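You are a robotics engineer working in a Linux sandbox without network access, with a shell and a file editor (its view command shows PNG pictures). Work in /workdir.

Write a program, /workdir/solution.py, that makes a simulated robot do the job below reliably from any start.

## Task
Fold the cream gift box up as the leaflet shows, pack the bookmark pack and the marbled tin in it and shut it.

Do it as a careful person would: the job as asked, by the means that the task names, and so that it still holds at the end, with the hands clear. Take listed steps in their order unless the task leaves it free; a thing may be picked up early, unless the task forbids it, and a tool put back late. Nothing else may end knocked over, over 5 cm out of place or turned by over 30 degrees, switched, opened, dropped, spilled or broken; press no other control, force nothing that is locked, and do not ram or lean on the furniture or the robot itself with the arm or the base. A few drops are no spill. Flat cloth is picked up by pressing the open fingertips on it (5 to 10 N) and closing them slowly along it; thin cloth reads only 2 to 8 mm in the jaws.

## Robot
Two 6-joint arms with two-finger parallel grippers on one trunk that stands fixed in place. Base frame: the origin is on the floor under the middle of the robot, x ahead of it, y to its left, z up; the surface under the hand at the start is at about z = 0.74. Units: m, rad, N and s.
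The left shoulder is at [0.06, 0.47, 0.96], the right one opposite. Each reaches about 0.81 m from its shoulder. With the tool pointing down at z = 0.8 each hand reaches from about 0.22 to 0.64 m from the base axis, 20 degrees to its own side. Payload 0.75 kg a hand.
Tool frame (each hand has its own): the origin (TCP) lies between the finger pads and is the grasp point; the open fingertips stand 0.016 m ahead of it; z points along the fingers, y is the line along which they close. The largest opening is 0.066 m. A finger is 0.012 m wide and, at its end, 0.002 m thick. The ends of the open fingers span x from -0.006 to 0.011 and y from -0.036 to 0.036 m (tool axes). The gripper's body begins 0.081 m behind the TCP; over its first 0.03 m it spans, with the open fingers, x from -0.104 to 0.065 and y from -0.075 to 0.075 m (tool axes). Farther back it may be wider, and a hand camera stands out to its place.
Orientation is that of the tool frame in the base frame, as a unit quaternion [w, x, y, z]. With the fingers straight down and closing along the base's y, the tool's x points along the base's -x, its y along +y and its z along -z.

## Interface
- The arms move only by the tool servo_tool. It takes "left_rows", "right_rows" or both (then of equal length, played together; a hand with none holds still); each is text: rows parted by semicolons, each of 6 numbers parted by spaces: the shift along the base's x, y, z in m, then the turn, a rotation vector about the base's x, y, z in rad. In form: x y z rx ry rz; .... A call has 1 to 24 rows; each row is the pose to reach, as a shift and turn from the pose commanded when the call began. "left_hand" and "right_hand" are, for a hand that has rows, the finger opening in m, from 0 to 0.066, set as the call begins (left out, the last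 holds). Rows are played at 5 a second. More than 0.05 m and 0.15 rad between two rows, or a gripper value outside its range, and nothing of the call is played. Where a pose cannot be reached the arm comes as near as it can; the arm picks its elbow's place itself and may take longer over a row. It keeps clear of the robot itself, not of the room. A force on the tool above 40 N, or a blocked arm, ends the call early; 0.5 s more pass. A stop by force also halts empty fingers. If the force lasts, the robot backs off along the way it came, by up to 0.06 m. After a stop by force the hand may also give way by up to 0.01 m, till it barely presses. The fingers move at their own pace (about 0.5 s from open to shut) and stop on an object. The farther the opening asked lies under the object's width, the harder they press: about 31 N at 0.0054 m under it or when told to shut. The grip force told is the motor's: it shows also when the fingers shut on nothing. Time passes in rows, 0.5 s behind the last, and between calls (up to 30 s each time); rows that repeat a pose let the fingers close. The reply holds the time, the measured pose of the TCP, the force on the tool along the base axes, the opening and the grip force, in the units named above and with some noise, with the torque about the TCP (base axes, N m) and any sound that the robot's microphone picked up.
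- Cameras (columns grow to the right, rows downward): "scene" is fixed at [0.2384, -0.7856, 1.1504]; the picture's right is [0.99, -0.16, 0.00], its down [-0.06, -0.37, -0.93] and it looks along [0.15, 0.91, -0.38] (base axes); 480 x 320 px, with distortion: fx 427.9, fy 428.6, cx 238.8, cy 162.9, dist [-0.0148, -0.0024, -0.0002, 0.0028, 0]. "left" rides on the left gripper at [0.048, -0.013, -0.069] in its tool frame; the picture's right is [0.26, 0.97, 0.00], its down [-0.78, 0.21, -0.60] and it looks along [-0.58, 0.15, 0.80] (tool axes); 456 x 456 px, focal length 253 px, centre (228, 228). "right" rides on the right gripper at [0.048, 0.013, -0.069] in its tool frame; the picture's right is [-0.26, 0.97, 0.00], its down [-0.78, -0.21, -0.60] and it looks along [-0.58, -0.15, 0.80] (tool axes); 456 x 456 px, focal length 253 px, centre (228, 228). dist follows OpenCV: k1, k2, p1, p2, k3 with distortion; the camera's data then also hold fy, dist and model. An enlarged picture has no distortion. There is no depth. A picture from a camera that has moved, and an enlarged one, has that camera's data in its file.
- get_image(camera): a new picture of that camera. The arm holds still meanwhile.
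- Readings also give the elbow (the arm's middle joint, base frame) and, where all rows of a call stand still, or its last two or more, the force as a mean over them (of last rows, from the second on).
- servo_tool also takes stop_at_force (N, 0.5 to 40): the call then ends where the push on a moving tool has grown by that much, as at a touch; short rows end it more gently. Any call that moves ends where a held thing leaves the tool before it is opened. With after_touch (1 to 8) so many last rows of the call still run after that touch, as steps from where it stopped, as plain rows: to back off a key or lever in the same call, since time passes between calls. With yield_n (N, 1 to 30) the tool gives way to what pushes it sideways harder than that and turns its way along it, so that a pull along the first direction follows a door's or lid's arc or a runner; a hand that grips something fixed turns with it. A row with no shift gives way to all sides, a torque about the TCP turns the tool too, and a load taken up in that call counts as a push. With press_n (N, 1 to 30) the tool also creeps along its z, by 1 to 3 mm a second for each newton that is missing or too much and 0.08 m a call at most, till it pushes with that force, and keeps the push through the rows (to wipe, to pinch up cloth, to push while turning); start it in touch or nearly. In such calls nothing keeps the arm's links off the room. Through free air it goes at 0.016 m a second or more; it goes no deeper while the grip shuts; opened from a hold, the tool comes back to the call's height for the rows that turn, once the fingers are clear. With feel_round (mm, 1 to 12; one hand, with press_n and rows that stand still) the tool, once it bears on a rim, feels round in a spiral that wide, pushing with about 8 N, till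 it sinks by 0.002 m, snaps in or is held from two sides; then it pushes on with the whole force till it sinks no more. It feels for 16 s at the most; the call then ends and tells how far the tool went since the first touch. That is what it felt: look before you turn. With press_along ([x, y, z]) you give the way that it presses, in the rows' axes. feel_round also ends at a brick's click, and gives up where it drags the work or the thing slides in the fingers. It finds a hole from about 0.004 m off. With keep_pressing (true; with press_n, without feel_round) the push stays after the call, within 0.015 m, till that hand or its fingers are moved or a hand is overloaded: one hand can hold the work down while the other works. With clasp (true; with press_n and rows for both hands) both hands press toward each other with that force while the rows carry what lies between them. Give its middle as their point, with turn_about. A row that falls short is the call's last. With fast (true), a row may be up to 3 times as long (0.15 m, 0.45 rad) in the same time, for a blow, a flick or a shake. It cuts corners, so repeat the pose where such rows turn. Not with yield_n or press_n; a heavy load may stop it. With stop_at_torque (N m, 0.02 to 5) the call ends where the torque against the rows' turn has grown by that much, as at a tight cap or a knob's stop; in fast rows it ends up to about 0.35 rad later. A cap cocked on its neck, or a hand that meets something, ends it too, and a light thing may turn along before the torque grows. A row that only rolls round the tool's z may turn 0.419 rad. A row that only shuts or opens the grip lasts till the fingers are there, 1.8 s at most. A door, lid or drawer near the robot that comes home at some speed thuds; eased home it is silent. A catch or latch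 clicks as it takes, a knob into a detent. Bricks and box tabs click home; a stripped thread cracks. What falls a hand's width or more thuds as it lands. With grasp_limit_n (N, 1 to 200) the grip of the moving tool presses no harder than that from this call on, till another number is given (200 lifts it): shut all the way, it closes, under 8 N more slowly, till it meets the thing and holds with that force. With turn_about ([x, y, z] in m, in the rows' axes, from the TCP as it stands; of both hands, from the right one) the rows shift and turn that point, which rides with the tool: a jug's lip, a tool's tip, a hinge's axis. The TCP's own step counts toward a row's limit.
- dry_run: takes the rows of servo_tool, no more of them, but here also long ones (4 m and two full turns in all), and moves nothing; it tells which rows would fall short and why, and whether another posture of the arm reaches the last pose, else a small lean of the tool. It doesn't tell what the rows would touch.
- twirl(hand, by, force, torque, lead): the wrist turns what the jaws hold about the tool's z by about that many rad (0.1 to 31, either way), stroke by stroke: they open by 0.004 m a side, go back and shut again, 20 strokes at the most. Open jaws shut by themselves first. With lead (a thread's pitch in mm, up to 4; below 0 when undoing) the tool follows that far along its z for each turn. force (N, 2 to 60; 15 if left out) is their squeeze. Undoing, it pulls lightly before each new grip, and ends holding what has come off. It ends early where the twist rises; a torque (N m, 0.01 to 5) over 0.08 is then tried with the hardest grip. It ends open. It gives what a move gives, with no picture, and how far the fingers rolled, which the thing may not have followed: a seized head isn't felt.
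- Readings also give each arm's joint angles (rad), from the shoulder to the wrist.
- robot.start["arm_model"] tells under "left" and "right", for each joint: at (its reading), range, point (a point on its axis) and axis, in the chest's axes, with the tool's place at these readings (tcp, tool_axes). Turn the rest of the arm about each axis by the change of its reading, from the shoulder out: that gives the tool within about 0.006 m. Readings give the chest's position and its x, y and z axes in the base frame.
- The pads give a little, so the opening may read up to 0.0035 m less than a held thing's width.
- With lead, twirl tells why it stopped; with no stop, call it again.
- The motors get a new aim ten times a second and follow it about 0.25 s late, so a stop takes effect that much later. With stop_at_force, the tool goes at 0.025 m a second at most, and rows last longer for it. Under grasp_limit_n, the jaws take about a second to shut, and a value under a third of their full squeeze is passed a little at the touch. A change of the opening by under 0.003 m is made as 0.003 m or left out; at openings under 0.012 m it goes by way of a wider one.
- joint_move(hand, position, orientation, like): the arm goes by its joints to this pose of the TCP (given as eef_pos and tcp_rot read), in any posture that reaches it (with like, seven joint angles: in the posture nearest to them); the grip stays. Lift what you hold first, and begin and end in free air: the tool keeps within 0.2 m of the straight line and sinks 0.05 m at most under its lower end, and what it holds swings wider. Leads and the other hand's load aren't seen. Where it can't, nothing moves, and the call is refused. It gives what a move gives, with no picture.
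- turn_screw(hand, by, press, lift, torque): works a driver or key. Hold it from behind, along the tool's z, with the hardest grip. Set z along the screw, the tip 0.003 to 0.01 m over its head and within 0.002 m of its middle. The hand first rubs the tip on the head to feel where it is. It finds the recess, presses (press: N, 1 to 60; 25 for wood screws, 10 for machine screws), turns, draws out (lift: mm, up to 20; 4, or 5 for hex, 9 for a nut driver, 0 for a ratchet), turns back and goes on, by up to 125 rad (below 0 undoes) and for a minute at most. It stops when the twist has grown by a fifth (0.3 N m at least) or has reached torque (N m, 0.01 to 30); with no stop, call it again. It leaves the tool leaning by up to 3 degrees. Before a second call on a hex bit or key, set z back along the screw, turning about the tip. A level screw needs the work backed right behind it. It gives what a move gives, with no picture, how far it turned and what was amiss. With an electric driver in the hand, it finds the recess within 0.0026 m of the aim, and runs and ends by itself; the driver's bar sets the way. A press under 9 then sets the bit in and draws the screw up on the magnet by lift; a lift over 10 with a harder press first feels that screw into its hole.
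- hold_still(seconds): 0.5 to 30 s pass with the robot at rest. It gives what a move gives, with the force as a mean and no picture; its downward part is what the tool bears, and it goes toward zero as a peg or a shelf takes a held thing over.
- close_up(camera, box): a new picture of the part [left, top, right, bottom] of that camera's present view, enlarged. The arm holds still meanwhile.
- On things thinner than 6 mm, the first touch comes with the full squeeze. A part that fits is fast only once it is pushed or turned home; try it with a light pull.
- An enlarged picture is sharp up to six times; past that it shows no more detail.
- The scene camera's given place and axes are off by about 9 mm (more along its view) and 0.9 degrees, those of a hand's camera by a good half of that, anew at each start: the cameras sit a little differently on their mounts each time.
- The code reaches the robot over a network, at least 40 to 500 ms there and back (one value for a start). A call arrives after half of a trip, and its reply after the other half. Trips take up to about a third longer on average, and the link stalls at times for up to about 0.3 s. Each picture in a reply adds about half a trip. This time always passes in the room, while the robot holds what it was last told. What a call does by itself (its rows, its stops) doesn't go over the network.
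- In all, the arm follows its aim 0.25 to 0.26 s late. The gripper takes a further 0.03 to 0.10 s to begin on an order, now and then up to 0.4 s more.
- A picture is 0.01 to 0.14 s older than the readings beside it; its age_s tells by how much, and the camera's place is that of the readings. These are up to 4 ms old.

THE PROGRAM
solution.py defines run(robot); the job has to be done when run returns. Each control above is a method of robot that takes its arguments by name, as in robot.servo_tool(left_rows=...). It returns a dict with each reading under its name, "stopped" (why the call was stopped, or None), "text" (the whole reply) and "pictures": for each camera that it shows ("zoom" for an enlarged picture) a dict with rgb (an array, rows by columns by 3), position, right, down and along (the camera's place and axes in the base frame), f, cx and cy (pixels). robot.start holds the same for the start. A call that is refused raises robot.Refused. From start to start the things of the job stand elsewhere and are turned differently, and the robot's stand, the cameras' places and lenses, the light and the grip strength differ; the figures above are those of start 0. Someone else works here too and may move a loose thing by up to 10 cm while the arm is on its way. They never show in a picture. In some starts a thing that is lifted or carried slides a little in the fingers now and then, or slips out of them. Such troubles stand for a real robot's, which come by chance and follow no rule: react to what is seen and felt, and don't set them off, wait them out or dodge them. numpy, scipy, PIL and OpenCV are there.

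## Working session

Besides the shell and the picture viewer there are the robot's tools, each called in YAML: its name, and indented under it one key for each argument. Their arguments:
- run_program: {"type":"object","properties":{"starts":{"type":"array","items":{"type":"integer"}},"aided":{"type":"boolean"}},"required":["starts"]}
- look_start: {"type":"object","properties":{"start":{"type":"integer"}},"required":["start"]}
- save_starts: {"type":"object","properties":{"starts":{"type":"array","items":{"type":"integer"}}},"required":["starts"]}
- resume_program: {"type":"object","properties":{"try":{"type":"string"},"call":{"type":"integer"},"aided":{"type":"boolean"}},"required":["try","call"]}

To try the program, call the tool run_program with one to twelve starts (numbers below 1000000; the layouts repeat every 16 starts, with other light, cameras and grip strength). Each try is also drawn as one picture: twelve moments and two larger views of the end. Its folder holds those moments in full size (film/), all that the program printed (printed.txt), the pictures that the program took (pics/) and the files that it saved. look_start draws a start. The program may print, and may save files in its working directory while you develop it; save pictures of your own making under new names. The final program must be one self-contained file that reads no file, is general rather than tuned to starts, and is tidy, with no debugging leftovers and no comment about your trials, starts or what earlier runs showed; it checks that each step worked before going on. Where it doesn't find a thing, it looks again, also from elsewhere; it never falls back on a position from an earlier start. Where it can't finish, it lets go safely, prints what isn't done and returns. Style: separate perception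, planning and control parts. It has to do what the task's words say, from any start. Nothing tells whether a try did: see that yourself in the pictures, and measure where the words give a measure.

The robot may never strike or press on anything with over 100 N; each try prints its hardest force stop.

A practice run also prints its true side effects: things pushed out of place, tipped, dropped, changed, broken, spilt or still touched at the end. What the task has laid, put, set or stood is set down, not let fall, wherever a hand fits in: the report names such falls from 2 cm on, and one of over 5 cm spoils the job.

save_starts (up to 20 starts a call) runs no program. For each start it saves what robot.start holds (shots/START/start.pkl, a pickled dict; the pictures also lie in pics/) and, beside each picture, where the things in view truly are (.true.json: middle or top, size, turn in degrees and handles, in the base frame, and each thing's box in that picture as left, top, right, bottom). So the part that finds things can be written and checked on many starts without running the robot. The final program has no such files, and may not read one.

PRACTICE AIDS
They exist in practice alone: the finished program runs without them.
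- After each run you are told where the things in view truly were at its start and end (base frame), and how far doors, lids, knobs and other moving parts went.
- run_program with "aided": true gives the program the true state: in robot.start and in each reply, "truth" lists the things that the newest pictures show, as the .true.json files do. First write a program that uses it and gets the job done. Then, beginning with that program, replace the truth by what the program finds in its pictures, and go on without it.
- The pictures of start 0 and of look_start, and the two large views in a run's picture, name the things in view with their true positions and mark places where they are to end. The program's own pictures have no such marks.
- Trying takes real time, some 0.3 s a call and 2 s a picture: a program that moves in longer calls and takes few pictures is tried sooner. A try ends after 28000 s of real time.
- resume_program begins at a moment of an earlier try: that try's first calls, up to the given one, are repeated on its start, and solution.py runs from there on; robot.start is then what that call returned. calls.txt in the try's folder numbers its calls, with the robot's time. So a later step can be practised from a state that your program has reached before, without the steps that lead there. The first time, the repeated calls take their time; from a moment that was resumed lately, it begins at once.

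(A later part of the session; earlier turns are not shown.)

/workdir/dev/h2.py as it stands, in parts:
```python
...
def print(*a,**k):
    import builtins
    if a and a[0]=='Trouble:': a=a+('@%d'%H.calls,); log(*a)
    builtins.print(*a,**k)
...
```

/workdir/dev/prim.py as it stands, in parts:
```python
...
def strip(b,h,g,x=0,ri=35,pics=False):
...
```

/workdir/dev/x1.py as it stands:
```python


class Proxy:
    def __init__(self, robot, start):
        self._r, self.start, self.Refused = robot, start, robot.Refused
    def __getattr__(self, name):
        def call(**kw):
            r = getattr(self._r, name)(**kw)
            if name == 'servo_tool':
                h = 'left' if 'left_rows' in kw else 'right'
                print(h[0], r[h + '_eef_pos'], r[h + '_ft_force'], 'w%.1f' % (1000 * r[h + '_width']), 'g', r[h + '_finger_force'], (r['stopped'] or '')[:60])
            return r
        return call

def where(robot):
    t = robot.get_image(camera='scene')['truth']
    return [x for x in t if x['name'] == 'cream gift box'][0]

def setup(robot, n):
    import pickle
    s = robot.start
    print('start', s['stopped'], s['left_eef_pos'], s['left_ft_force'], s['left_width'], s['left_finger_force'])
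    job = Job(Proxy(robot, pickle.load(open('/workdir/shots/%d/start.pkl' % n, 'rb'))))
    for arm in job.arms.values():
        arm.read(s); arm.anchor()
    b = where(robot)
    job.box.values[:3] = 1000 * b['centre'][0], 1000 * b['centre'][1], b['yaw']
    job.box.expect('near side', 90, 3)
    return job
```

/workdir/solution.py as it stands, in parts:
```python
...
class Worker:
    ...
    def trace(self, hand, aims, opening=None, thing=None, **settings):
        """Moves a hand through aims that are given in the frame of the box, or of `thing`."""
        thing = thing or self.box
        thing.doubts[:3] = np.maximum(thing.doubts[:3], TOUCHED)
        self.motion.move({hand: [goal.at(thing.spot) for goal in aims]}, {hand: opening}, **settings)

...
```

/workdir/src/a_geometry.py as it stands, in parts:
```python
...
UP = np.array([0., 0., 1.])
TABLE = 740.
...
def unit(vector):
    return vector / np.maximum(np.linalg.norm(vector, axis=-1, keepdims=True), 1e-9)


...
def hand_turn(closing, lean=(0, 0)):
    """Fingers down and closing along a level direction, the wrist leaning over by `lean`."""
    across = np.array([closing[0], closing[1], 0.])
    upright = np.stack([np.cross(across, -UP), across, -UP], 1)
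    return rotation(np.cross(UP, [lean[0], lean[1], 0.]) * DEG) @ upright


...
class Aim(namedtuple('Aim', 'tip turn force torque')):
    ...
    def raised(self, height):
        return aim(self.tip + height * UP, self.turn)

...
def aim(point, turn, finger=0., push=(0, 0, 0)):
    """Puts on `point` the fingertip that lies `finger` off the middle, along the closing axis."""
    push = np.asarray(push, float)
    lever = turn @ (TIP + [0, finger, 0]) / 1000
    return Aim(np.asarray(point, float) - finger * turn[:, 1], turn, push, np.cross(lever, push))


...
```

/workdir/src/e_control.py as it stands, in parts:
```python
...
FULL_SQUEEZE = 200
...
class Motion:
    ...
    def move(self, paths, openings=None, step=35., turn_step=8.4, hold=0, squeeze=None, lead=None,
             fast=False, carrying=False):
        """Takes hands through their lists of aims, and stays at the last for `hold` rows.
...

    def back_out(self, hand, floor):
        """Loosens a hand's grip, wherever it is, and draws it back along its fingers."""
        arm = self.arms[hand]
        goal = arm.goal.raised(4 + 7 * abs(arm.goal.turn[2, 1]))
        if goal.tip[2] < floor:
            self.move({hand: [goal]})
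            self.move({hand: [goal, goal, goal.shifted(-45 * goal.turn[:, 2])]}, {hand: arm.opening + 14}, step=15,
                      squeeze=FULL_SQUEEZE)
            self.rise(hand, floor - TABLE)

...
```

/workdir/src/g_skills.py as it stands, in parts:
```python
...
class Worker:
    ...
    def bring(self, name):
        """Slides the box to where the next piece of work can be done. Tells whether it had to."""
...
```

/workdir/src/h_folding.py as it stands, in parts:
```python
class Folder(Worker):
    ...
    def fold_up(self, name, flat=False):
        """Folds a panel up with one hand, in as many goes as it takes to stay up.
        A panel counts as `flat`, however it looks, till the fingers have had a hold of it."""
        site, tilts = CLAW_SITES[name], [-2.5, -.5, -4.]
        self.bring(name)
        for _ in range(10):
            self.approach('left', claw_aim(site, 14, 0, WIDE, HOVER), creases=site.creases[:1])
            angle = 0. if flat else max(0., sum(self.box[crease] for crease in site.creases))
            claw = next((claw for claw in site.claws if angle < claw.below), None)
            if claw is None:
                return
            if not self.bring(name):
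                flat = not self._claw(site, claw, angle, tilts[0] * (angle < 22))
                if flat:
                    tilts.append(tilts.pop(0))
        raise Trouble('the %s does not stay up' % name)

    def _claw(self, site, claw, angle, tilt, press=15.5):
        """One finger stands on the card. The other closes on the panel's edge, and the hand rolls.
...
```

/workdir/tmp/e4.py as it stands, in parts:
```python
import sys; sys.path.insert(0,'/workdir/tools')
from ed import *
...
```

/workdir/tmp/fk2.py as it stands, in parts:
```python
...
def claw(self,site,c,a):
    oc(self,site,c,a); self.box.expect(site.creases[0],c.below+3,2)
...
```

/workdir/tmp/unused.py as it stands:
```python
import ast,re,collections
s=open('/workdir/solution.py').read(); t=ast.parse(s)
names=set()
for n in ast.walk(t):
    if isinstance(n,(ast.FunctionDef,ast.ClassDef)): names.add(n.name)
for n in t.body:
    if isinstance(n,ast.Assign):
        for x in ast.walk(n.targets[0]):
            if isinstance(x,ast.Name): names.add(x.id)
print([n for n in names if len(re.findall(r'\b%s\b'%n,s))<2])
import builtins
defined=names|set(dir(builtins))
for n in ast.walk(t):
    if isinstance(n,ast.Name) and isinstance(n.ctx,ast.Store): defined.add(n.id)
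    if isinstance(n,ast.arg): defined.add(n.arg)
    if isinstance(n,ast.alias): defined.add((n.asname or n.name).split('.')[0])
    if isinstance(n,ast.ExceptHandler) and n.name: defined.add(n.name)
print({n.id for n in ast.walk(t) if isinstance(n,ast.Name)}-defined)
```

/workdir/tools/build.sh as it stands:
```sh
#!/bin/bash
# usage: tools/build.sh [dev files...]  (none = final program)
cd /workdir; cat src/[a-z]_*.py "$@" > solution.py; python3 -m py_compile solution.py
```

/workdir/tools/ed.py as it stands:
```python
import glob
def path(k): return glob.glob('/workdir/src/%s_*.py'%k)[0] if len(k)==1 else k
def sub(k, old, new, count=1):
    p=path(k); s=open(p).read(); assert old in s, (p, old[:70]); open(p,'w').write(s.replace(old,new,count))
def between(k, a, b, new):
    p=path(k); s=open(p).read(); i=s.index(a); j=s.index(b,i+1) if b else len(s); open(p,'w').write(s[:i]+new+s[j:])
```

View /workdir/runs/085_start129/film.png

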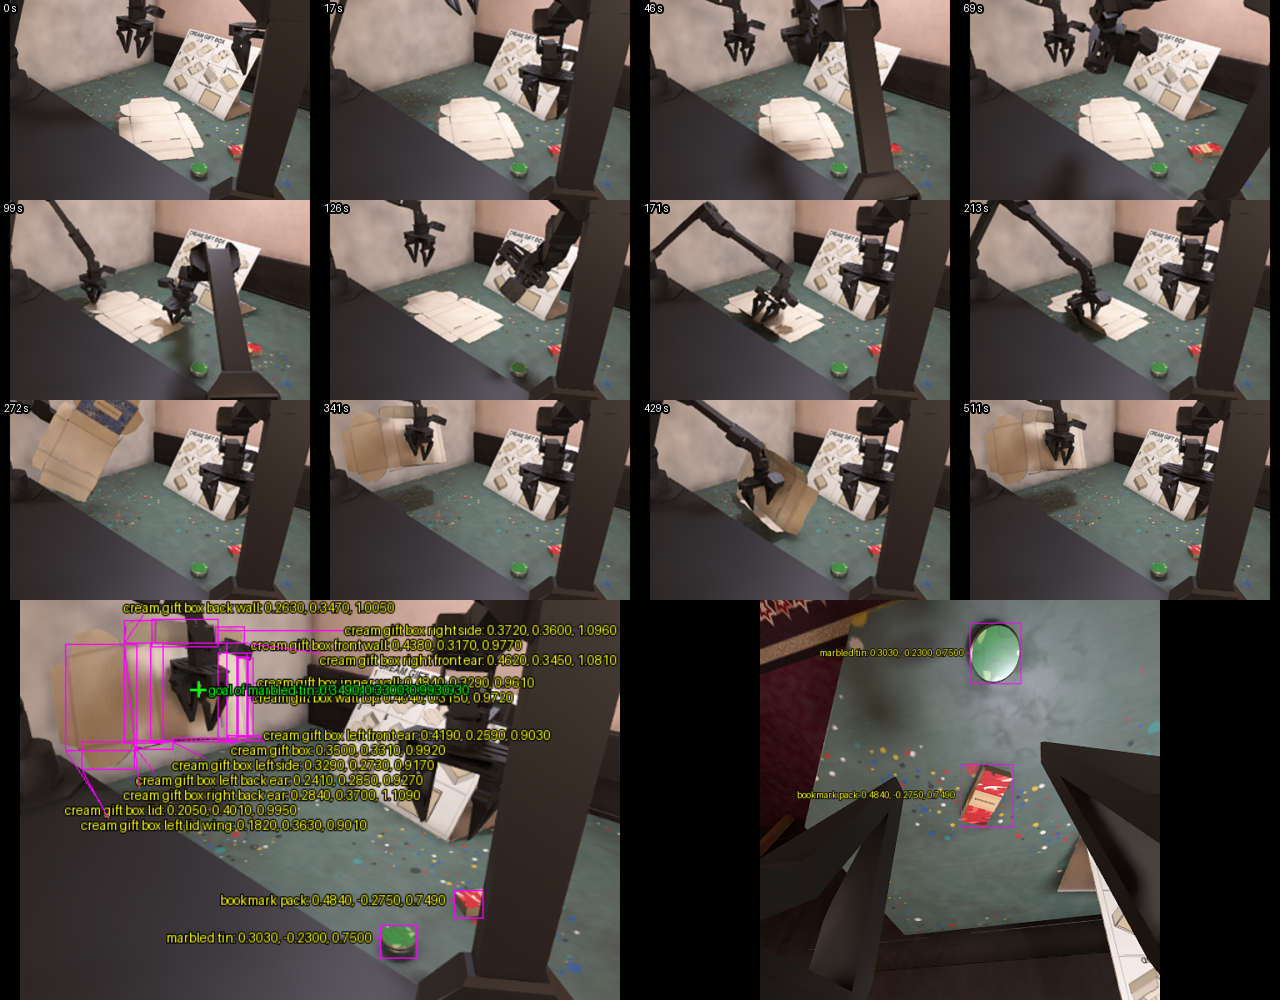

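```bash
cd /workdir && python3 - <<'E'
import sys; sys.path.insert(0,'/workdir/tools')
from ed import *
sub('e','''    def back_out(self, hand, floor):
''','''    def stand_up(self, hand):
        """Opens a rolled hand little by little, and stands it up about its lower fingertip.
        Drawn back as it is, it would take the card along that it has folded over."""
        arm = self.arms[hand]
        rolled, opening = arm.goal, arm.opening
        side = -.5 if rolled.turn[2, 1] > 0 else .5
        lower = rolled.tip + side * opening * rolled.turn[:, 1]
        self.move({hand: [rolled.raised(1)]})
        for opening in np.arange(opening + 5, max(opening + 6, 42), 5):
            self.move({hand: [aim(lower + 2 * UP, rolled.turn, side * opening)]}, {hand: opening}, squeeze=FULL_SQUEEZE)
        self.move({hand: [aim(lower + 10 * UP, hand_turn(unit(rolled.turn[:2, 1])), side * opening)]})

    def back_out(self, hand, floor):
''')
sub('h','''            if not self.bring(name):
                flat = not self._claw(site, claw, angle, tilts[0] * (angle < 22))
                if flat:
                    tilts.append(tilts.pop(0))
''','''            if self.bring(name):
                continue
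            try:
                flat = not self._claw(site, claw, angle, tilts[0] * (angle < 22))
            except Trouble:
                self.motion.stand_up('left')
                raise
            if flat:
                tilts.append(tilts.pop(0))
''')
E
grep -n "def unit" -A3 src/a_geometry.py; ls shots | tr '\n' ' '
cat > dev/x2.py <<'E'

def run(robot):
    job = setup(robot, START)
    m = job.motion
    m.stand_up('left')
    print('up', where(robot)['centre'])
    m.back_out('left', TABLE + 140)
    print('end', where(robot)['centre'])
E
echo "START=129" > dev/x0.py; tools/build.sh dev/x0.py dev/x1.py dev/x2.py
```

```text
63:def unit(vector):
64-    return vector / np.maximum(np.linalg.norm(vector, axis=-1, keepdims=True), 1e-9)
65-
66-
0 1 10 11 12 129 13 14 15 2 3 4 5 6 7 8 9 
```

resume_program:
  try: "085_start129"
  call: 134
  aided: true

```text
start 129: the program ran to its end; ended at 234 s after 11 calls; force stops 1, the hardest at 40 N; side effects: none; picture: runs/095_start129/film.png
truly, at the start (base frame, m): cream gift box middle [0.377, 0.007, 0.741], turned -35.0 degrees; bookmark pack middle [0.484, -0.275, 0.749], turned 56.0 degrees; cream gift box inside top [0.378, 0.009, 0.743], turned -35.0 degrees; marbled tin middle [0.303, -0.23, 0.75], turned -14.0 degrees; cream gift box left back ear middle [0.335, 0.147, 0.741], turned to 0.0 degrees (shut 90.0, open 0.0); cream gift box left side middle [0.283, 0.074, 0.741], turned to 0.0 degrees (shut 90.0, open 0.0); cream gift box back wall middle [0.429, 0.081, 0.741], turned to -0.0 degrees (shut 90.0, open 0.0); cream gift box left lid wing middle [0.395, 0.213, 0.741], turned to 0.0 degrees (shut 90.0, open 0.0); cream gift box lid middle [0.478, 0.15,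 0.741], turned to -0.0 degrees (shut 90.0, open 0.0); cream gift box front wall middle [0.325, -0.067, 0.741], turned to -0.0 degrees (shut 90.0, open 0.0); cream gift box wall top middle [0.309, -0.089, 0.741], turned to -0.0 degrees (shut 90.0, open 0.0); cream gift box right back ear middle [0.523, 0.014, 0.741], turned to 0.0 degrees (shut 90.0, open 0.0); cream gift box right side middle [0.471, -0.059, 0.741], turned to 0.0 degrees (shut 90.0, open 0.0); cream gift box inner wall middle [0.294, -0.11, 0.741], turned to 0.0 degrees (shut 90.0, open 0.0); cream gift box lid flap middle [0.525, 0.216, 0.741], turned to 0.0 degrees (shut 90.0, open 0.0); cream gift box right lid wing middle [0.565, 0.092, 0.741], turned to 0.0 degrees (shut 90.0, open 0.0)
truly, at the end (base frame, m): cream gift box middle [0.419, 0.129, 0.742], turned 0.0 degrees; bookmark pack middle [0.484, -0.275, 0.749], turned 56.0 degrees; cream gift box inside top [0.419, 0.131, 0.743], turned 0.0 degrees; marbled tin middle [0.303, -0.23, 0.75], turned -14.0 degrees; cream gift box left side middle [0.325, 0.13, 0.765], turned to 85.0 degrees (shut 90.0, open 0.0); cream gift box left front ear middle [0.319, 0.038, 0.764], turned to -11.4 degrees (shut 90.0, open 0.0); cream gift box left back ear middle [0.32, 0.219, 0.764], turned to -11.4 degrees (shut 90.0, open 0.0); cream gift box front wall middle [0.418, 0.039, 0.742], turned to 0.2 degrees (shut 90.0, open 0.0); cream gift box back wall middle [0.419, 0.22, 0.742], turned to -0.0 degrees (shut 90.0, open 0.0); cream gift box wall top middle [0.418, 0.012, 0.742], turned to -0.1 degrees (shut 90.0, open 0.0); cream gift box inner wall middle [0.418, -0.014, 0.742], turned to 0.0 degrees (shut 90.0, open 0.0); cream gift box left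 lid wing middle [0.315, 0.308, 0.742], turned to 0.5 degrees (shut 90.0, open 0.0); cream gift box right side middle [0.534, 0.129, 0.742], turned to 0.5 degrees (shut 90.0, open 0.0); cream gift box lid middle [0.42, 0.305, 0.742], turned to 0.0 degrees (shut 90.0, open 0.0); cream gift box right front ear middle [0.533, 0.036, 0.742], turned to 0.2 degrees (shut 90.0, open 0.0); cream gift box right back ear middle [0.534, 0.218, 0.742], turned to 0.3 degrees (shut 90.0, open 0.0)
truly, parts that move: cream gift box left back ear turns from 90 (shut) to 0 (open) degrees: 0 at the start, -12.1 to 0 on the way, -11.4 at the end; cream gift box left side turns from 90 (shut) to 0 (open) degrees: 0 at the start, 0 to 138.9 on the way, 85 at the end; cream gift box back wall turns from 90 (shut) to 0 (open) degrees: -0 at the start, -0 to 0.1 on the way, -0 at the end; cream gift box left lid wing turns from 90 (shut) to 0 (open) degrees: 0 at the start, 0 to 0.5 on the way, 0.5 at the end; cream gift box lid turns from 90 (shut) to 0 (open) degrees: -0 at the start, -0.1 to -0 on the way, 0 at the end; cream gift box front wall turns from 90 (shut) to 0 (open) degrees: -0 at the start, -0 to 0.2 on the way, 0.2 at the end; cream gift box wall top turns from 90 (shut) to 0 (open) degrees: -0 at the start, -0.1 to -0 on the way, -0.1 at the end; cream gift box right back ear turns from 90 (shut) to 0 (open) degrees: 0 at the start, 0 to 0.3 on the way, 0.3 at the end
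start stopped in row 1 (left hand): the force on the tool passed its limit at 40 N (the readings are from after the stop); the commanded pose is now the measured one [0.3636, 0.127, 0.7599] [7.3, -4.7, 1.3] 0.0229 1.6
l [0.3634, 0.1271, 0.7603] [1.3, -2.4, -4.9] w23.2 g 3.0 
l [0.3612, 0.1269, 0.7623] [13.1, -10.3, -1.0] w29.3 g 1.4 
l [0.3601, 0.1263, 0.7636] [16.6, -11.3, -5.5] w32.7 g 1.2 
l [0.3589, 0.126, 0.7656] [15.9, -11.3, -5.9] w37.9 g 0.9 
l [0.3415, 0.1251, 0.766] [6.7, -8.2, -5.3] w37.6 g 0.1 
up [0.419, 0.129, 0.742]
l [0.3408, 0.1279, 0.7693] [5.1, -5.3, -6.2] w37.6 g 0.0 
l [0.3424, 0.1256, 0.8149] [0.3, -1.0, -6.3] w51.7 g 0.0 
l [0.3427, 0.1254, 0.896] [0.6, 0.4, -5.1] w51.7 g 0.0 
end [0.419, 0.129, 0.742]
```

save_starts:
  starts: [85]

```text
shots/85: start.pkl, pics/000_scene.true.json, pics/000_right.true.json, pics/000_left.true.json
```

```bash
cd /workdir && python3 - <<'E'
L=[l.split() for l in open('/workdir/runs/074_start85/calls.txt') if l.strip()]
t=[float(l[1]) for l in L]
print(' '.join('%s:%s%.1f'%(L[i][0],L[i][3][0],t[i]-t[i-1]) for i in range(317,352)))
E
grep -n "if claw.pinch\|pinching" -A7 src_074/h_folding.py | sed -n 1,30p | cut -c1-150; echo "START=85" > dev/x0.py; tools/build.sh dev/x0.py dev/x1.py dev/x2.py
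```

```text
318:s1.3 319:s1.9 320:s1.5 321:g0.1 322:s1.8 323:s1.7 324:s1.5 325:s2.0 326:s2.0 327:s1.1 328:s1.3 329:g0.2 330:s2.0 331:s1.9 332:s1.5 333:s1.8 334:s5.5 335:s0.9 336:s0.9 337:s1.5 338:s1.8 339:s1.1 340:s2.3 341:s1.3 342:s1.8 343:s1.3 344:g0.2 345:s3.2 346:s1.3 347:g0.2 348:s6.9 349:s1.3 350:g0.2 351:s8.5 352:s1.2
29:        self.box.expect_between(site.creases[0], angle - 4, 104 if claw.pinch else angle + 40)
30-        for name, crease in self.box.creases.items():
31-            if crease.parent in site.creases:
32-                self.box.expect(name, self.box[name] - 7 * bool(claw.pinch), 2.4 + 3 * bool(claw.pinch))
33-        trace([stance(tilt, WIDE, height + 20)])
34-        trace([stance(tilt, WIDE, *stage) for stage in ((10, 0), (6, 0), (0, 0), (0, press / 2), (0, press))], step=20)
35-        least = inset + reach - 13 if angle < 8 else claw.closing
36-        for tilt in tilt + np.arange(4.):
--
49:        if claw.pinch and arm.opening < 39:
50-            openings = np.linspace(arm.opening, max(7, claw.closing), 5)
51-            trace([stance(claw.roll, opening, 0, .7 * press) for opening in openings], claw.closing,
52-                  squeeze=22, hold=5 * claw.pinch)
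53-            for roll, opening, force in RELEASE:
54-                if opening > arm.opening + 3:
55-                    trace([stance(roll, opening, 0, force)], opening, squeeze=FULL_SQUEEZE)
56-            trace([stance(18, 38, 2), stance(10, 38, 8)], 38)
```

resume_program:
  try: "074_start85"
  call: 336
  aided: true

```text
start 85: the program ran to its end; ended at 605 s after 14 calls; force stops 1, the hardest at 40 N; side effects: keepsake lid is still touched; picture: runs/097_start85/film.png
truly, at the start (base frame, m): cream gift box middle [0.522, 0.221, 0.741], turned -16.0 degrees; bookmark pack middle [0.48, -0.01, 0.749], turned -91.0 degrees; cream gift box inside top [0.523, 0.223, 0.743], turned -16.0 degrees; marbled tin middle [0.35, 0.049, 0.75], turned -18.0 degrees; cream gift box left back ear middle [0.436, 0.339, 0.741], turned to 0.0 degrees (shut 90.0, open 0.0); cream gift box left lid wing middle [0.469, 0.421, 0.741], turned to 0.0 degrees (shut 90.0, open 0.0); cream gift box back wall middle [0.547, 0.308, 0.741], turned to -0.0 degrees (shut 90.0, open 0.0); cream gift box lid middle [0.569, 0.39, 0.741], turned to -0.0 degrees (shut 90.0, open 0.0); cream gift box left side middle [0.411, 0.252, 0.741], turned to 0.0 degrees (shut 90.0, open 0.0); cream gift box inner wall middle [0.484, 0.083, 0.741], turned to -0.0 degrees (shut 90.0, open 0.0); cream gift box lid flap middle [0.591, 0.468, 0.741], turned to 0.0 degrees (shut 90.0, open 0.0); cream gift box wall top middle [0.491, 0.109, 0.741], turned to -0.0 degrees (shut 90.0, open 0.0); cream gift box left front ear middle [0.387, 0.163, 0.741], turned to -0.0 degrees (shut 90.0, open 0.0); cream gift box right lid wing middle [0.671, 0.365, 0.741], turned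 to 0.0 degrees (shut 90.0, open 0.0); cream gift box right back ear middle [0.657, 0.277, 0.741], turned to 0.0 degrees (shut 90.0, open 0.0); cream gift box front wall middle [0.498, 0.134, 0.741], turned to -0.0 degrees (shut 90.0, open 0.0)
truly, at the end (base frame, m): cream gift box middle [0.357, 0.013, 0.945], turned -7.0 degrees; bookmark pack middle [0.401, -0.299, 0.749], turned -100.0 degrees; cream gift box inside top [0.355, 0.015, 0.946], turned -7.0 degrees; marbled tin middle [0.513, -0.364, 0.75], turned -20.0 degrees; cream gift box left lid wing middle [0.323, 0.196, 0.872], turned to 83.0 degrees (shut 90.0, open 0.0); cream gift box lid middle [0.374, 0.187, 0.947], turned to -1.1 degrees (shut 90.0, open 0.0); cream gift box lid flap middle [0.383, 0.267, 0.947], turned to 0.8 degrees (shut 90.0, open 0.0); cream gift box left back ear middle [0.314, 0.081, 0.896], turned to 90.3 degrees (shut 90.0, open 0.0); cream gift box back wall middle [0.365, 0.103, 0.946], turned to -0.1 degrees (shut 90.0, open 0.0); cream gift box right lid wing middle [0.416, 0.185, 1.042], turned to 0.9 degrees (shut 90.0, open 0.0); cream gift box right back ear middle [0.367, 0.075, 1.016], turned to 88.9 degrees (shut 90.0, open 0.0); cream gift box left side middle [0.298, 0.019, 0.871], turned to 88.7 degrees (shut 90.0, open 0.0); cream gift box front wall middle [0.329, -0.052, 0.954], turned to 89.5 degrees (shut 90.0, open 0.0); cream gift box wall top middle [0.307, -0.047, 0.964], turned to 79.1 degrees (shut 90.0, open 0.0); cream gift box right front ear middle [0.354, -0.051, 1.012], turned to 89.6 degrees (shut 90.0, open 0.0); cream gift box right side middle [0.372, 0.01, 1.039], turned to 88.7 degrees (shut 90.0, open 0.0)
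truly, parts that move: cream gift box left back ear turns from 90 (shut) to 0 (open) degrees: 0 at the start, -14.7 to 161.1 on the way, 90.3 at the end; cream gift box left lid wing turns from 90 (shut) to 0 (open) degrees: 0 at the start, 0 to 145.4 on the way, 83 at the end; cream gift box back wall turns from 90 (shut) to 0 (open) degrees: -0 at the start, -4 to 0.4 on the way, -0.1 at the end; cream gift box lid turns from 90 (shut) to 0 (open) degrees: -0 at the start, -1.1 to 3 on the way, -1.1 at the end; cream gift box left side turns from 90 (shut) to 0 (open) degrees: 0 at the start, 0 to 141.6 on the way, 88.7 at the end; cream gift box inner wall turns from 90 (shut) to 0 (open) degrees: -0 at the start, -1.4 to 109.8 on the way, 99.8 at the end; cream gift box lid flap turns from 90 (shut) to 0 (open) degrees: 0 at the start, 0 to 0.8 on the way, 0.8 at the end; cream gift box wall top turns from 90 (shut) to 0 (open) degrees: -0 at the start, -0.1 to 98.4 on the way, 79.1 at the end
start stopped in row 1 (left hand): the force on the tool passed its limit at 40 N (the readings are from after the stop); the commanded pose is now the measured one [0.341, 0.2056, 0.767] [-2.2, 0.8, 0.3] 0.0105 1.5
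l [0.342, 0.2052, 0.7657] [3.3, -3.5, 0.7] w10.1 g 2.9 
l [0.3391, 0.2068, 0.7673] [6.7, -4.9, -0.4] w16.0 g 1.8 
l [0.3375, 0.2062, 0.769] [5.4, -3.6, -5.3] w20.3 g 0.8 
l [0.3371, 0.2055, 0.7708] [11.5, -6.7, -6.3] w25.7 g 0.9 
l [0.3352, 0.2055, 0.7729] [9.0, -5.5, -0.8] w30.8 g 1.0 
l [0.3339, 0.2054, 0.7749] [11.1, -6.1, -0.3] w35.9 g 0.6 
l [0.3325, 0.2056, 0.7769] [10.2, -7.1, -5.7] w41.0 g 0.0 
l [0.3136, 0.2088, 0.7751] [5.1, -6.3, -6.5] w41.0 g 0.1 
up [0.349, 0.013, 0.825]
l [0.3123, 0.211, 0.7782] [3.6, -2.8, -7.6] w41.0 g 0.1 
l [0.3148, 0.2077, 0.8246] [-0.2, 0.8, -6.5] w55.0 g 0.3 
l [0.3144, 0.2083, 0.8932] [-0.2, -0.1, -6.7] w55.0 g 0.1 
end [0.357, 0.013, 0.945]
```

```bash
cd /workdir && python3 - <<'E'
import sys; sys.path.insert(0,'/workdir/tools')
from ed import *
sub('h','''                  squeeze=22, hold=5 * claw.pinch)
''','''                  squeeze=22, hold=5 * claw.pinch)
            trace([stance(claw.roll, openings[-1] + 3, 0, 3.5)])
''')
E
tools/build.sh && cp -r src src_098 && cp solution.py tmp/solution_098.py && python3 tmp/unused.py; awk 'length>120' solution.py; diff tmp/solution_085.py solution.py
```

```text
['__getitem__']
set()
1532a1533,1544
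>     def stand_up(self, hand):
>         """Opens a rolled hand little by little, and stands it up about its lower fingertip.
>         Drawn back as it is, it would take the card along that it has folded over."""
>         arm = self.arms[hand]
>         rolled, opening = arm.goal, arm.opening
>         side = -.5 if rolled.turn[2, 1] > 0 else .5
>         lower = rolled.tip + side * opening * rolled.turn[:, 1]
>         self.move({hand: [rolled.raised(1)]})
>         for opening in np.arange(opening + 5, max(opening + 6, 42), 5):
>             self.move({hand: [aim(lower + 2 * UP, rolled.turn, side * opening)]}, {hand: opening}, squeeze=FULL_SQUEEZE)
>         self.move({hand: [aim(lower + 10 * UP, hand_turn(unit(rolled.turn[:2, 1])), side * opening)]})
> 
1829c1841,1843
<             if not self.bring(name):
---
>             if self.bring(name):
>                 continue
>             try:
1831,1832c1845,1849
<                 if flat:
<                     tilts.append(tilts.pop(0))
---
>             except Trouble:
>                 self.motion.stand_up('left')
>                 raise
>             if flat:
>                 tilts.append(tilts.pop(0))
1866a1884
>             trace([stance(claw.roll, openings[-1] + 3, 0, 3.5)])
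```

run_program:
  starts: [141,142,143,144,145,146,147,148,149,150,151,152]

```text
start 141: the program ran to its end; ended at 1172 s after 609 calls; force stops 0; side effects: none; picture: runs/098_start141/film.png
truly, at the start (base frame, m): cream gift box middle [0.53, 0.281, 0.741], turned -38.0 degrees; bookmark pack middle [0.529, -0.024, 0.749], turned 117.0 degrees; cream gift box inside top [0.531, 0.282, 0.743], turned -38.0 degrees; marbled tin middle [0.366, 0.04, 0.75], turned -156.0 degrees; cream gift box left front ear middle [0.382, 0.279, 0.741], turned to -0.0 degrees (shut 90.0, open 0.0); cream gift box left side middle [0.439, 0.352, 0.741], turned to 0.0 degrees (shut 90.0, open 0.0); cream gift box front wall middle [0.474, 0.21, 0.741], turned to -0.0 degrees (shut 90.0, open 0.0); cream gift box wall top middle [0.457, 0.188, 0.741], turned to -0.0 degrees (shut 90.0, open 0.0); cream gift box inner wall middle [0.441, 0.168, 0.741], turned to 0.0 degrees (shut 90.0, open 0.0); cream gift box left back ear middle [0.494, 0.422, 0.741], turned to 0.0 degrees (shut 90.0, open 0.0); cream gift box back wall middle [0.585, 0.352, 0.741], turned to -0.0 degrees (shut 90.0, open 0.0); cream gift box left lid wing middle [0.557, 0.485, 0.741], turned to 0.0 degrees (shut 90.0, open 0.0); cream gift box right front ear middle [0.563, 0.137, 0.741], turned to -0.0 degrees (shut 90.0, open 0.0); cream gift box right side middle [0.62, 0.21, 0.741], turned to 0.0 degrees (shut 90.0, open 0.0); cream gift box lid middle [0.638, 0.419, 0.741], turned to -0.0 degrees (shut 90.0, open 0.0); cream gift box right back ear middle [0.675, 0.28, 0.741], turned to 0.0 degrees (shut 90.0, open 0.0)
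truly, at the end (base frame, m): cream gift box middle [0.402, -0.035, 0.741], turned -6.0 degrees; bookmark pack middle [0.366, -0.027, 0.752], turned 174.0 degrees; cream gift box inside top [0.402, -0.033, 0.743], turned -6.0 degrees; marbled tin middle [0.434, -0.036, 0.753], turned -130.0 degrees; cream gift box wall top middle [0.395, -0.098, 0.789], turned to 87.3 degrees (shut 90.0, open 0.0); cream gift box front wall middle [0.395, -0.101, 0.765], turned to 89.4 degrees (shut 90.0, open 0.0); cream gift box inner wall middle [0.396, -0.094, 0.766], turned to 91.8 degrees (shut 90.0, open 0.0); cream gift box lid flap middle [0.396, -0.09, 0.768], turned to 86.2 degrees (shut 90.0, open 0.0); cream gift box left back ear middle [0.343, 0.035, 0.765], turned to 89.5 degrees (shut 90.0, open 0.0); cream gift box lid middle [0.402, -0.028, 0.788], turned to 93.4 degrees (shut 90.0, open 0.0); cream gift box left lid wing middle [0.315, -0.021, 0.77], turned to 88.6 degrees (shut 90.0, open 0.0); cream gift box left side middle [0.31, -0.025, 0.765], turned to 89.3 degrees (shut 90.0, open 0.0); cream gift box back wall middle [0.408, 0.033, 0.765], turned to 87.3 degrees (shut 90.0, open 0.0); cream gift box right lid wing middle [0.487, -0.039, 0.77], turned to 94.4 degrees (shut 90.0, open 0.0); cream gift box right side middle [0.493, -0.044, 0.765], turned to 89.3 degrees (shut 90.0, open 0.0); cream gift box right back ear middle [0.473, 0.022, 0.765], turned to 89.4 degrees (shut 90.0, open 0.0)
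truly, parts that move: cream gift box left front ear turns from 90 (shut) to 0 (open) degrees: -0 at the start, -18.7 to 153.2 on the way, 89.6 at the end; cream gift box left side turns from 90 (shut) to 0 (open) degrees: 0 at the start, -0.1 to 142.7 on the way, 89.3 at the end; cream gift box front wall turns from 90 (shut) to 0 (open) degrees: -0 at the start, -0.2 to 91.5 on the way, 89.4 at the end; cream gift box wall top turns from 90 (shut) to 0 (open) degrees: -0 at the start, -0.1 to 98.3 on the way, 87.3 at the end; cream gift box inner wall turns from 90 (shut) to 0 (open) degrees: 0 at the start, -1 to 108.9 on the way, 91.8 at the end; cream gift box left back ear turns from 90 (shut) to 0 (open) degrees: 0 at the start, -18.7 to 162.8 on the way, 89.5 at the end; cream gift box back wall turns from 90 (shut) to 0 (open) degrees: -0 at the start, -7.7 to 90.5 on the way, 87.3 at the end; cream gift box left lid wing turns from 90 (shut) to 0 (open) degrees: 0 at the start, 0 to 159.7 on the way, 88.6 at the end
Trouble: the tin cannot be made out
The box is folded, packed and shut.

start 142: the program ran to its end; ended at 796 s after 509 calls; force stops 0; side effects: none; picture: runs/098_start142/film.png
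truly, at the start (base frame, m): cream gift box middle [0.401, 0.061, 0.741], turned 3.0 degrees; bookmark pack middle [0.429, -0.28, 0.749], turned 19.0 degrees; cream gift box inside top [0.401, 0.063, 0.743], turned 3.0 degrees; marbled tin middle [0.334, -0.26, 0.75], turned -5.0 degrees; cream gift box left side middle [0.286, 0.054, 0.741], turned to 0.0 degrees (shut 90.0, open 0.0); cream gift box front wall middle [0.406, -0.029, 0.741], turned to -0.0 degrees (shut 90.0, open 0.0); cream gift box left front ear middle [0.292, -0.038, 0.741], turned to -0.0 degrees (shut 90.0, open 0.0); cream gift box left back ear middle [0.281, 0.144, 0.741], turned to 0.0 degrees (shut 90.0, open 0.0); cream gift box back wall middle [0.396, 0.151, 0.741], turned to -0.0 degrees (shut 90.0, open 0.0); cream gift box wall top middle [0.408, -0.056, 0.741], turned to -0.0 degrees (shut 90.0, open 0.0); cream gift box inner wall middle [0.41, -0.082, 0.741], turned to 0.0 degrees (shut 90.0, open 0.0); cream gift box right side middle [0.516, 0.068, 0.741], turned to 0.0 degrees (shut 90.0, open 0.0); cream gift box right front ear middle [0.521, -0.025, 0.741], turned to -0.0 degrees (shut 90.0, open 0.0); cream gift box left lid wing middle [0.287, 0.233, 0.741], turned to 0.0 degrees (shut 90.0, open 0.0); cream gift box lid middle [0.391, 0.236, 0.741], turned to -0.0 degrees (shut 90.0, open 0.0); cream gift box right back ear middle [0.511, 0.157, 0.741], turned to 0.0 degrees (shut 90.0, open 0.0)
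truly, at the end (base frame, m): cream gift box middle [0.372, -0.02, 0.741], turned -1.0 degrees; cream gift box inside top [0.372, -0.018, 0.743], turned -1.0 degrees; cream gift box wall top middle [0.371, -0.083, 0.789], turned to 83.4 degrees (shut 90.0, open 0.0); cream gift box front wall middle [0.371, -0.086, 0.765], turned to 89.4 degrees (shut 90.0, open 0.0); cream gift box inner wall middle [0.371, -0.079, 0.766], turned to 95.7 degrees (shut 90.0, open 0.0); cream gift box lid flap middle [0.371, -0.075, 0.764], turned to 84.6 degrees (shut 90.0, open 0.0); cream gift box right front ear middle [0.434, -0.084, 0.765], turned to 89.6 degrees (shut 90.0, open 0.0); cream gift box left back ear middle [0.308, 0.045, 0.765], turned to 89.8 degrees (shut 90.0, open 0.0); cream gift box back wall middle [0.373, 0.048, 0.765], turned to 87.5 degrees (shut 90.0, open 0.0); cream gift box lid middle [0.372, -0.013, 0.786], turned to 94.9 degrees (shut 90.0, open 0.0); cream gift box right back ear middle [0.438, 0.043, 0.765], turned to 89.8 degrees (shut 90.0, open 0.0); cream gift box left side middle [0.281, -0.018, 0.765], turned to 89.6 degrees (shut 90.0, open 0.0); cream gift box left lid wing middle [0.285, -0.013, 0.768], turned to 89.7 degrees (shut 90.0, open 0.0); cream gift box right lid wing middle [0.458, -0.016, 0.768], turned to 94.4 degrees (shut 90.0, open 0.0); cream gift box right side middle [0.464, -0.021, 0.765], turned to 89.6 degrees (shut 90.0, open 0.0)
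truly, parts that move: cream gift box left side turns from 90 (shut) to 0 (open) degrees: 0 at the start, 0 to 141.1 on the way, 89.6 at the end; cream gift box front wall turns from 90 (shut) to 0 (open) degrees: -0 at the start, -0.2 to 91.7 on the way, 89.4 at the end; cream gift box left front ear turns from 90 (shut) to 0 (open) degrees: -0 at the start, -13.8 to 152.6 on the way, 89.6 at the end; cream gift box left back ear turns from 90 (shut) to 0 (open) degrees: 0 at the start, -13.8 to 161.5 on the way, 89.8 at the end; cream gift box back wall turns from 90 (shut) to 0 (open) degrees: -0 at the start, -5.8 to 90.5 on the way, 87.5 at the end; cream gift box wall top turns from 90 (shut) to 0 (open) degrees: -0 at the start, -0 to 98.3 on the way, 83.4 at the end; cream gift box inner wall turns from 90 (shut) to 0 (open) degrees: 0 at the start, -1.4 to 108.8 on the way, 95.7 at the end; cream gift box right side turns from 90 (shut) to 0 (open) degrees: 0 at the start, 0 to 140.9 on the way, 89.6 at the end
The box is folded, packed and shut.

start 143: the program ran to its end; ended at 887 s after 568 calls; force stops 2, the hardest at 40 N; side effects: none; picture: runs/098_start143/film.png
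truly, at the start (base frame, m): cream gift box middle [0.318, -0.036, 0.741], turned -26.0 degrees; bookmark pack middle [0.537, -0.243, 0.749], turned -124.0 degrees; cream gift box inside top [0.319, -0.034, 0.743], turned -26.0 degrees; marbled tin middle [0.398, -0.278, 0.75], turned -24.0 degrees; cream gift box back wall middle [0.357, 0.046, 0.741], turned to -0.0 degrees (shut 90.0, open 0.0); cream gift box lid middle [0.394, 0.122, 0.741], turned to -0.0 degrees (shut 90.0, open 0.0); cream gift box left back ear middle [0.254, 0.095, 0.741], turned to 0.0 degrees (shut 90.0, open 0.0); cream gift box right back ear middle [0.461, -0.005, 0.741], turned to 0.0 degrees (shut 90.0, open 0.0); cream gift box left lid wing middle [0.301, 0.17, 0.741], turned to 0.0 degrees (shut 90.0, open 0.0); cream gift box left side middle [0.214, 0.014, 0.741], turned to 0.0 degrees (shut 90.0, open 0.0); cream gift box right lid wing middle [0.49, 0.08, 0.741], turned to 0.0 degrees (shut 90.0, open 0.0); cream gift box right side middle [0.422, -0.085, 0.741], turned to 0.0 degrees (shut 90.0, open 0.0); cream gift box lid flap middle [0.429, 0.195, 0.741], turned to 0.0 degrees (shut 90.0, open 0.0); cream gift box front wall middle [0.279, -0.117, 0.741], turned to -0.0 degrees (shut 90.0, open 0.0); cream gift box wall top middle [0.267, -0.141, 0.741], turned to -0.0 degrees (shut 90.0, open 0.0); cream gift box right front ear middle [0.382, -0.169, 0.741], turned to -0.0 degrees (shut 90.0, open 0.0)
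truly, at the end (base frame, m): cream gift box middle [0.376, -0.025, 0.741], turned -2.0 degrees; bookmark pack middle [0.342, -0.022, 0.752], turned 178.0 degrees; cream gift box inside top [0.376, -0.024, 0.743], turned -2.0 degrees; cream gift box wall top middle [0.374, -0.089, 0.789], turned to 88.5 degrees (shut 90.0, open 0.0); cream gift box front wall middle [0.374, -0.092, 0.765], turned to 89.4 degrees (shut 90.0, open 0.0); cream gift box inner wall middle [0.374, -0.085, 0.766], turned to 90.7 degrees (shut 90.0, open 0.0); cream gift box lid flap middle [0.374, -0.081, 0.769], turned to 86.8 degrees (shut 90.0, open 0.0); cream gift box right front ear middle [0.437, -0.091, 0.765], turned to 89.6 degrees (shut 90.0, open 0.0); cream gift box left back ear middle [0.313, 0.04, 0.765], turned to 89.4 degrees (shut 90.0, open 0.0); cream gift box back wall middle [0.379, 0.042, 0.765], turned to 87.3 degrees (shut 90.0, open 0.0); cream gift box lid middle [0.377, -0.018, 0.788], turned to 92.7 degrees (shut 90.0, open 0.0); cream gift box left lid wing middle [0.289, -0.018, 0.771], turned to 88.9 degrees (shut 90.0, open 0.0); cream gift box left side middle [0.285, -0.022, 0.765], turned to 89.2 degrees (shut 90.0, open 0.0); cream gift box right back ear middle [0.444, 0.036, 0.765], turned to 89.4 degrees (shut 90.0, open 0.0); cream gift box right lid wing middle [0.461, -0.024, 0.771], turned to 97.2 degrees (shut 90.0, open 0.0); cream gift box right side middle [0.468, -0.029, 0.765], turned to 89.2 degrees (shut 90.0, open 0.0)
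truly, parts that move: cream gift box back wall turns from 90 (shut) to 0 (open) degrees: -0 at the start, -5.1 to 90.5 on the way, 87.3 at the end; cream gift box lid turns from 90 (shut) to 0 (open) degrees: -0 at the start, -0.1 to 92.7 on the way, 92.7 at the end; cream gift box left back ear turns from 90 (shut) to 0 (open) degrees: 0 at the start, -22 to 162 on the way, 89.4 at the end; cream gift box right back ear turns from 90 (shut) to 0 (open) degrees: 0 at the start, -15 to 158 on the way, 89.4 at the end; cream gift box left lid wing turns from 90 (shut) to 0 (open) degrees: 0 at the start, 0 to 164.7 on the way, 88.9 at the end; cream gift box left side turns from 90 (shut) to 0 (open) degrees: 0 at the start, 0 to 144 on the way, 89.2 at the end; cream gift box right lid wing turns from 90 (shut) to 0 (open) degrees: 0 at the start, 0 to 165.9 on the way, 97.2 at the end; cream gift box right side turns from 90 (shut) to 0 (open) degrees: 0 at the start, 0 to 142.4 on the way, 89.2 at the end
Trouble: stopped in row 4 (right hand): the force on the tool passed its limit at 40 N (the readings are from after the stop); the commanded pose is now the measured one
Trouble: stopped in row 9 (right hand): the force on the tool passed its limit at 40 N (the readings are from after the stop); the commanded pose is now the measured one
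Trouble: the box has moved
The box is folded, packed and shut.

start 144: the program ran to its end; ended at 999 s after 531 calls; force stops 0; side effects: none; picture: runs/098_start144/film.png
truly, at the start (base frame, m): cream gift box middle [0.37, 0.105, 0.741], turned -176.0 degrees; bookmark pack middle [0.539, -0.246, 0.749], turned 161.0 degrees; cream gift box inside top [0.37, 0.104, 0.743], turned -176.0 degrees; marbled tin middle [0.386, -0.243, 0.75], turned 3.0 degrees; cream gift box right side middle [0.255, 0.097, 0.741], turned to 0.0 degrees (shut 90.0, open 0.0); cream gift box back wall middle [0.377, 0.015, 0.741], turned to -0.0 degrees (shut 90.0, open 0.0); cream gift box front wall middle [0.364, 0.195, 0.741], turned to -0.0 degrees (shut 90.0, open 0.0); cream gift box right back ear middle [0.262, 0.008, 0.741], turned to 0.0 degrees (shut 90.0, open 0.0); cream gift box wall top middle [0.362, 0.222, 0.741], turned to -0.0 degrees (shut 90.0, open 0.0); cream gift box right front ear middle [0.249, 0.189, 0.741], turned to -0.0 degrees (shut 90.0, open 0.0); cream gift box left side middle [0.485, 0.113, 0.741], turned to 0.0 degrees (shut 90.0, open 0.0); cream gift box inner wall middle [0.36, 0.248, 0.741], turned to 0.0 degrees (shut 90.0, open 0.0); cream gift box left back ear middle [0.491, 0.024, 0.741], turned to 0.0 degrees (shut 90.0, open 0.0); cream gift box lid middle [0.383, -0.07, 0.741], turned to -0.0 degrees (shut 90.0, open 0.0); cream gift box left front ear middle [0.478, 0.206, 0.741], turned to -0.0 degrees (shut 90.0, open 0.0); cream gift box lid flap middle [0.388, -0.15, 0.741], turned to 0.0 degrees (shut 90.0, open 0.0)
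truly, at the end (base frame, m): cream gift box middle [0.378, -0.017, 0.741], turned -7.0 degrees; bookmark pack middle [0.345, -0.011, 0.752], turned 173.0 degrees; cream gift box inside top [0.379, -0.015, 0.743], turned -7.0 degrees; marbled tin middle [0.41, -0.017, 0.753], turned 35.0 degrees; cream gift box wall top middle [0.371, -0.08, 0.789], turned to 81.8 degrees (shut 90.0, open 0.0); cream gift box front wall middle [0.371, -0.083, 0.765], turned to 89.4 degrees (shut 90.0, open 0.0); cream gift box inner wall middle [0.371, -0.076, 0.766], turned to 97.3 degrees (shut 90.0, open 0.0); cream gift box lid flap middle [0.372, -0.071, 0.764], turned to 84.7 degrees (shut 90.0, open 0.0); cream gift box right front ear middle [0.433, -0.087, 0.765], turned to 89.6 degrees (shut 90.0, open 0.0); cream gift box left back ear middle [0.321, 0.054, 0.765], turned to 89.8 degrees (shut 90.0, open 0.0); cream gift box back wall middle [0.386, 0.051, 0.765], turned to 87.5 degrees (shut 90.0, open 0.0); cream gift box lid middle [0.379, -0.01, 0.786], turned to 94.9 degrees (shut 90.0, open 0.0); cream gift box right back ear middle [0.451, 0.039, 0.765], turned to 89.8 degrees (shut 90.0, open 0.0); cream gift box left side middle [0.287, -0.006, 0.765], turned to 89.6 degrees (shut 90.0, open 0.0); cream gift box left lid wing middle [0.293, -0.001, 0.768], turned to 90.2 degrees (shut 90.0, open 0.0); cream gift box right side middle [0.469, -0.027, 0.765], turned to 89.6 degrees (shut 90.0, open 0.0)
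truly, parts that move: cream gift box right side turns from 90 (shut) to 0 (open) degrees: 0 at the start, 0 to 145.2 on the way, 89.6 at the end; cream gift box back wall turns from 90 (shut) to 0 (open) degrees: -0 at the start, -7.8 to 90.6 on the way, 87.5 at the end; cream gift box front wall turns from 90 (shut) to 0 (open) degrees: -0 at the start, -0.2 to 91.3 on the way, 89.4 at the end; cream gift box right back ear turns from 90 (shut) to 0 (open) degrees: 0 at the start, -20.3 to 155.5 on the way, 89.8 at the end; cream gift box wall top turns from 90 (shut) to 0 (open) degrees: -0 at the start, -0.2 to 98.4 on the way, 81.8 at the end; cream gift box right front ear turns from 90 (shut) to 0 (open) degrees: -0 at the start, -19.9 to 146.9 on the way, 89.6 at the end; cream gift box left side turns from 90 (shut) to 0 (open) degrees: 0 at the start, 0 to 145.8 on the way, 89.6 at the end; cream gift box inner wall turns from 90 (shut) to 0 (open) degrees: 0 at the start, -1.1 to 109 on the way, 97.3 at the end
The box is folded, packed and shut.

start 145: the program ran to its end; ended at 820 s after 511 calls; force stops 0; side effects: none; picture: runs/098_start145/film.png
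truly, at the start (base frame, m): cream gift box middle [0.377, 0.007, 0.741], turned -35.0 degrees; bookmark pack middle [0.484, -0.275, 0.749], turned 56.0 degrees; cream gift box inside top [0.378, 0.009, 0.743], turned -35.0 degrees; marbled tin middle [0.303, -0.23, 0.75], turned -14.0 degrees; cream gift box left side middle [0.283, 0.074, 0.741], turned to 0.0 degrees (shut 90.0, open 0.0); cream gift box back wall middle [0.429, 0.081, 0.741], turned to -0.0 degrees (shut 90.0, open 0.0); cream gift box left back ear middle [0.335, 0.147, 0.741], turned to 0.0 degrees (shut 90.0, open 0.0); cream gift box front wall middle [0.325, -0.067, 0.741], turned to -0.0 degrees (shut 90.0, open 0.0); cream gift box left front ear middle [0.23, -0.002, 0.741], turned to -0.0 degrees (shut 90.0, open 0.0); cream gift box wall top middle [0.309, -0.089, 0.741], turned to -0.0 degrees (shut 90.0, open 0.0); cream gift box right side middle [0.471, -0.059, 0.741], turned to 0.0 degrees (shut 90.0, open 0.0); cream gift box lid middle [0.478, 0.15, 0.741], turned to -0.0 degrees (shut 90.0, open 0.0); cream gift box inner wall middle [0.294, -0.11, 0.741], turned to 0.0 degrees (shut 90.0, open 0.0); cream gift box left lid wing middle [0.395, 0.213, 0.741], turned to 0.0 degrees (shut 90.0, open 0.0); cream gift box right back ear middle [0.523, 0.014, 0.741], turned to 0.0 degrees (shut 90.0, open 0.0); cream gift box right front ear middle [0.418, -0.135, 0.741], turned to -0.0 degrees (shut 90.0, open 0.0)
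truly, at the end (base frame, m): cream gift box middle [0.396, -0.019, 0.741], turned -1.0 degrees; cream gift box inside top [0.396, -0.017, 0.743], turned -1.0 degrees; marbled tin middle [0.427, -0.017, 0.753], turned 8.0 degrees; cream gift box wall top middle [0.394, -0.082, 0.789], turned to 81.7 degrees (shut 90.0, open 0.0); cream gift box front wall middle [0.394, -0.086, 0.765], turned to 89.4 degrees (shut 90.0, open 0.0); cream gift box inner wall middle [0.394, -0.078, 0.766], turned to 97.4 degrees (shut 90.0, open 0.0); cream gift box lid flap middle [0.394, -0.074, 0.765], turned to 85.2 degrees (shut 90.0, open 0.0); cream gift box left back ear middle [0.332, 0.046, 0.765], turned to 89.9 degrees (shut 90.0, open 0.0); cream gift box back wall middle [0.397, 0.049, 0.765], turned to 87.5 degrees (shut 90.0, open 0.0); cream gift box lid middle [0.396, -0.012, 0.786], turned to 94.5 degrees (shut 90.0, open 0.0); cream gift box left side middle [0.304, -0.017, 0.765], turned to 89.6 degrees (shut 90.0, open 0.0); cream gift box left lid wing middle [0.308, -0.012, 0.769], turned to 88.1 degrees (shut 90.0, open 0.0); cream gift box right back ear middle [0.462, 0.043, 0.765], turned to 89.9 degrees (shut 90.0, open 0.0); cream gift box right lid wing middle [0.481, -0.016, 0.769], turned to 94.7 degrees (shut 90.0, open 0.0); cream gift box right side middle [0.487, -0.021, 0.765], turned to 89.6 degrees (shut 90.0, open 0.0)
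truly, parts that move: cream gift box left side turns from 90 (shut) to 0 (open) degrees: 0 at the start, 0 to 145.9 on the way, 89.6 at the end; cream gift box back wall turns from 90 (shut) to 0 (open) degrees: -0 at the start, -8.4 to 90.5 on the way, 87.5 at the end; cream gift box left back ear turns from 90 (shut) to 0 (open) degrees: 0 at the start, -27.2 to 160.8 on the way, 89.9 at the end; cream gift box front wall turns from 90 (shut) to 0 (open) degrees: -0 at the start, -0.2 to 90.6 on the way, 89.4 at the end; cream gift box left front ear turns from 90 (shut) to 0 (open) degrees: -0 at the start, -27.2 to 153 on the way, 89.6 at the end; cream gift box wall top turns from 90 (shut) to 0 (open) degrees: -0 at the start, -0.1 to 98.4 on the way, 81.7 at the end; cream gift box right side turns from 90 (shut) to 0 (open) degrees: 0 at the start, 0 to 145.1 on the way, 89.6 at the end; cream gift box lid turns from 90 (shut) to 0 (open) degrees: -0 at the start, -0.2 to 94.5 on the way, 94.5 at the end
The box is folded, packed and shut.

start 146: the program ran to its end; ended at 968 s after 572 calls; force stops 1, the hardest at 40 N; side effects: none; picture: runs/098_start146/film.png
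truly, at the start (base frame, m): cream gift box middle [0.523, 0.286, 0.741], turned -48.0 degrees; bookmark pack middle [0.488, 0.033, 0.749], turned 137.0 degrees; cream gift box inside top [0.524, 0.287, 0.743], turned -48.0 degrees; marbled tin middle [0.349, 0.045, 0.75], turned -93.0 degrees; cream gift box left front ear middle [0.377, 0.309, 0.741], turned to -0.0 degrees (shut 90.0, open 0.0); cream gift box left side middle [0.445, 0.371, 0.741], turned to 0.0 degrees (shut 90.0, open 0.0); cream gift box front wall middle [0.456, 0.225, 0.741], turned to -0.0 degrees (shut 90.0, open 0.0); cream gift box left back ear middle [0.512, 0.431, 0.741], turned to 0.0 degrees (shut 90.0, open 0.0); cream gift box wall top middle [0.436, 0.207, 0.741], turned to -0.0 degrees (shut 90.0, open 0.0); cream gift box inner wall middle [0.416, 0.189, 0.741], turned to 0.0 degrees (shut 90.0, open 0.0); cream gift box back wall middle [0.589, 0.346, 0.741], turned to -0.0 degrees (shut 90.0, open 0.0); cream gift box left lid wing middle [0.585, 0.483, 0.741], turned to 0.0 degrees (shut 90.0, open 0.0); cream gift box right front ear middle [0.531, 0.138, 0.741], turned to -0.0 degrees (shut 90.0, open 0.0); cream gift box right side middle [0.6, 0.2, 0.741], turned to 0.0 degrees (shut 90.0, open 0.0); cream gift box lid middle [0.653, 0.403, 0.741], turned to -0.0 degrees (shut 90.0, open 0.0); cream gift box right back ear middle [0.666, 0.261, 0.741], turned to 0.0 degrees (shut 90.0, open 0.0)
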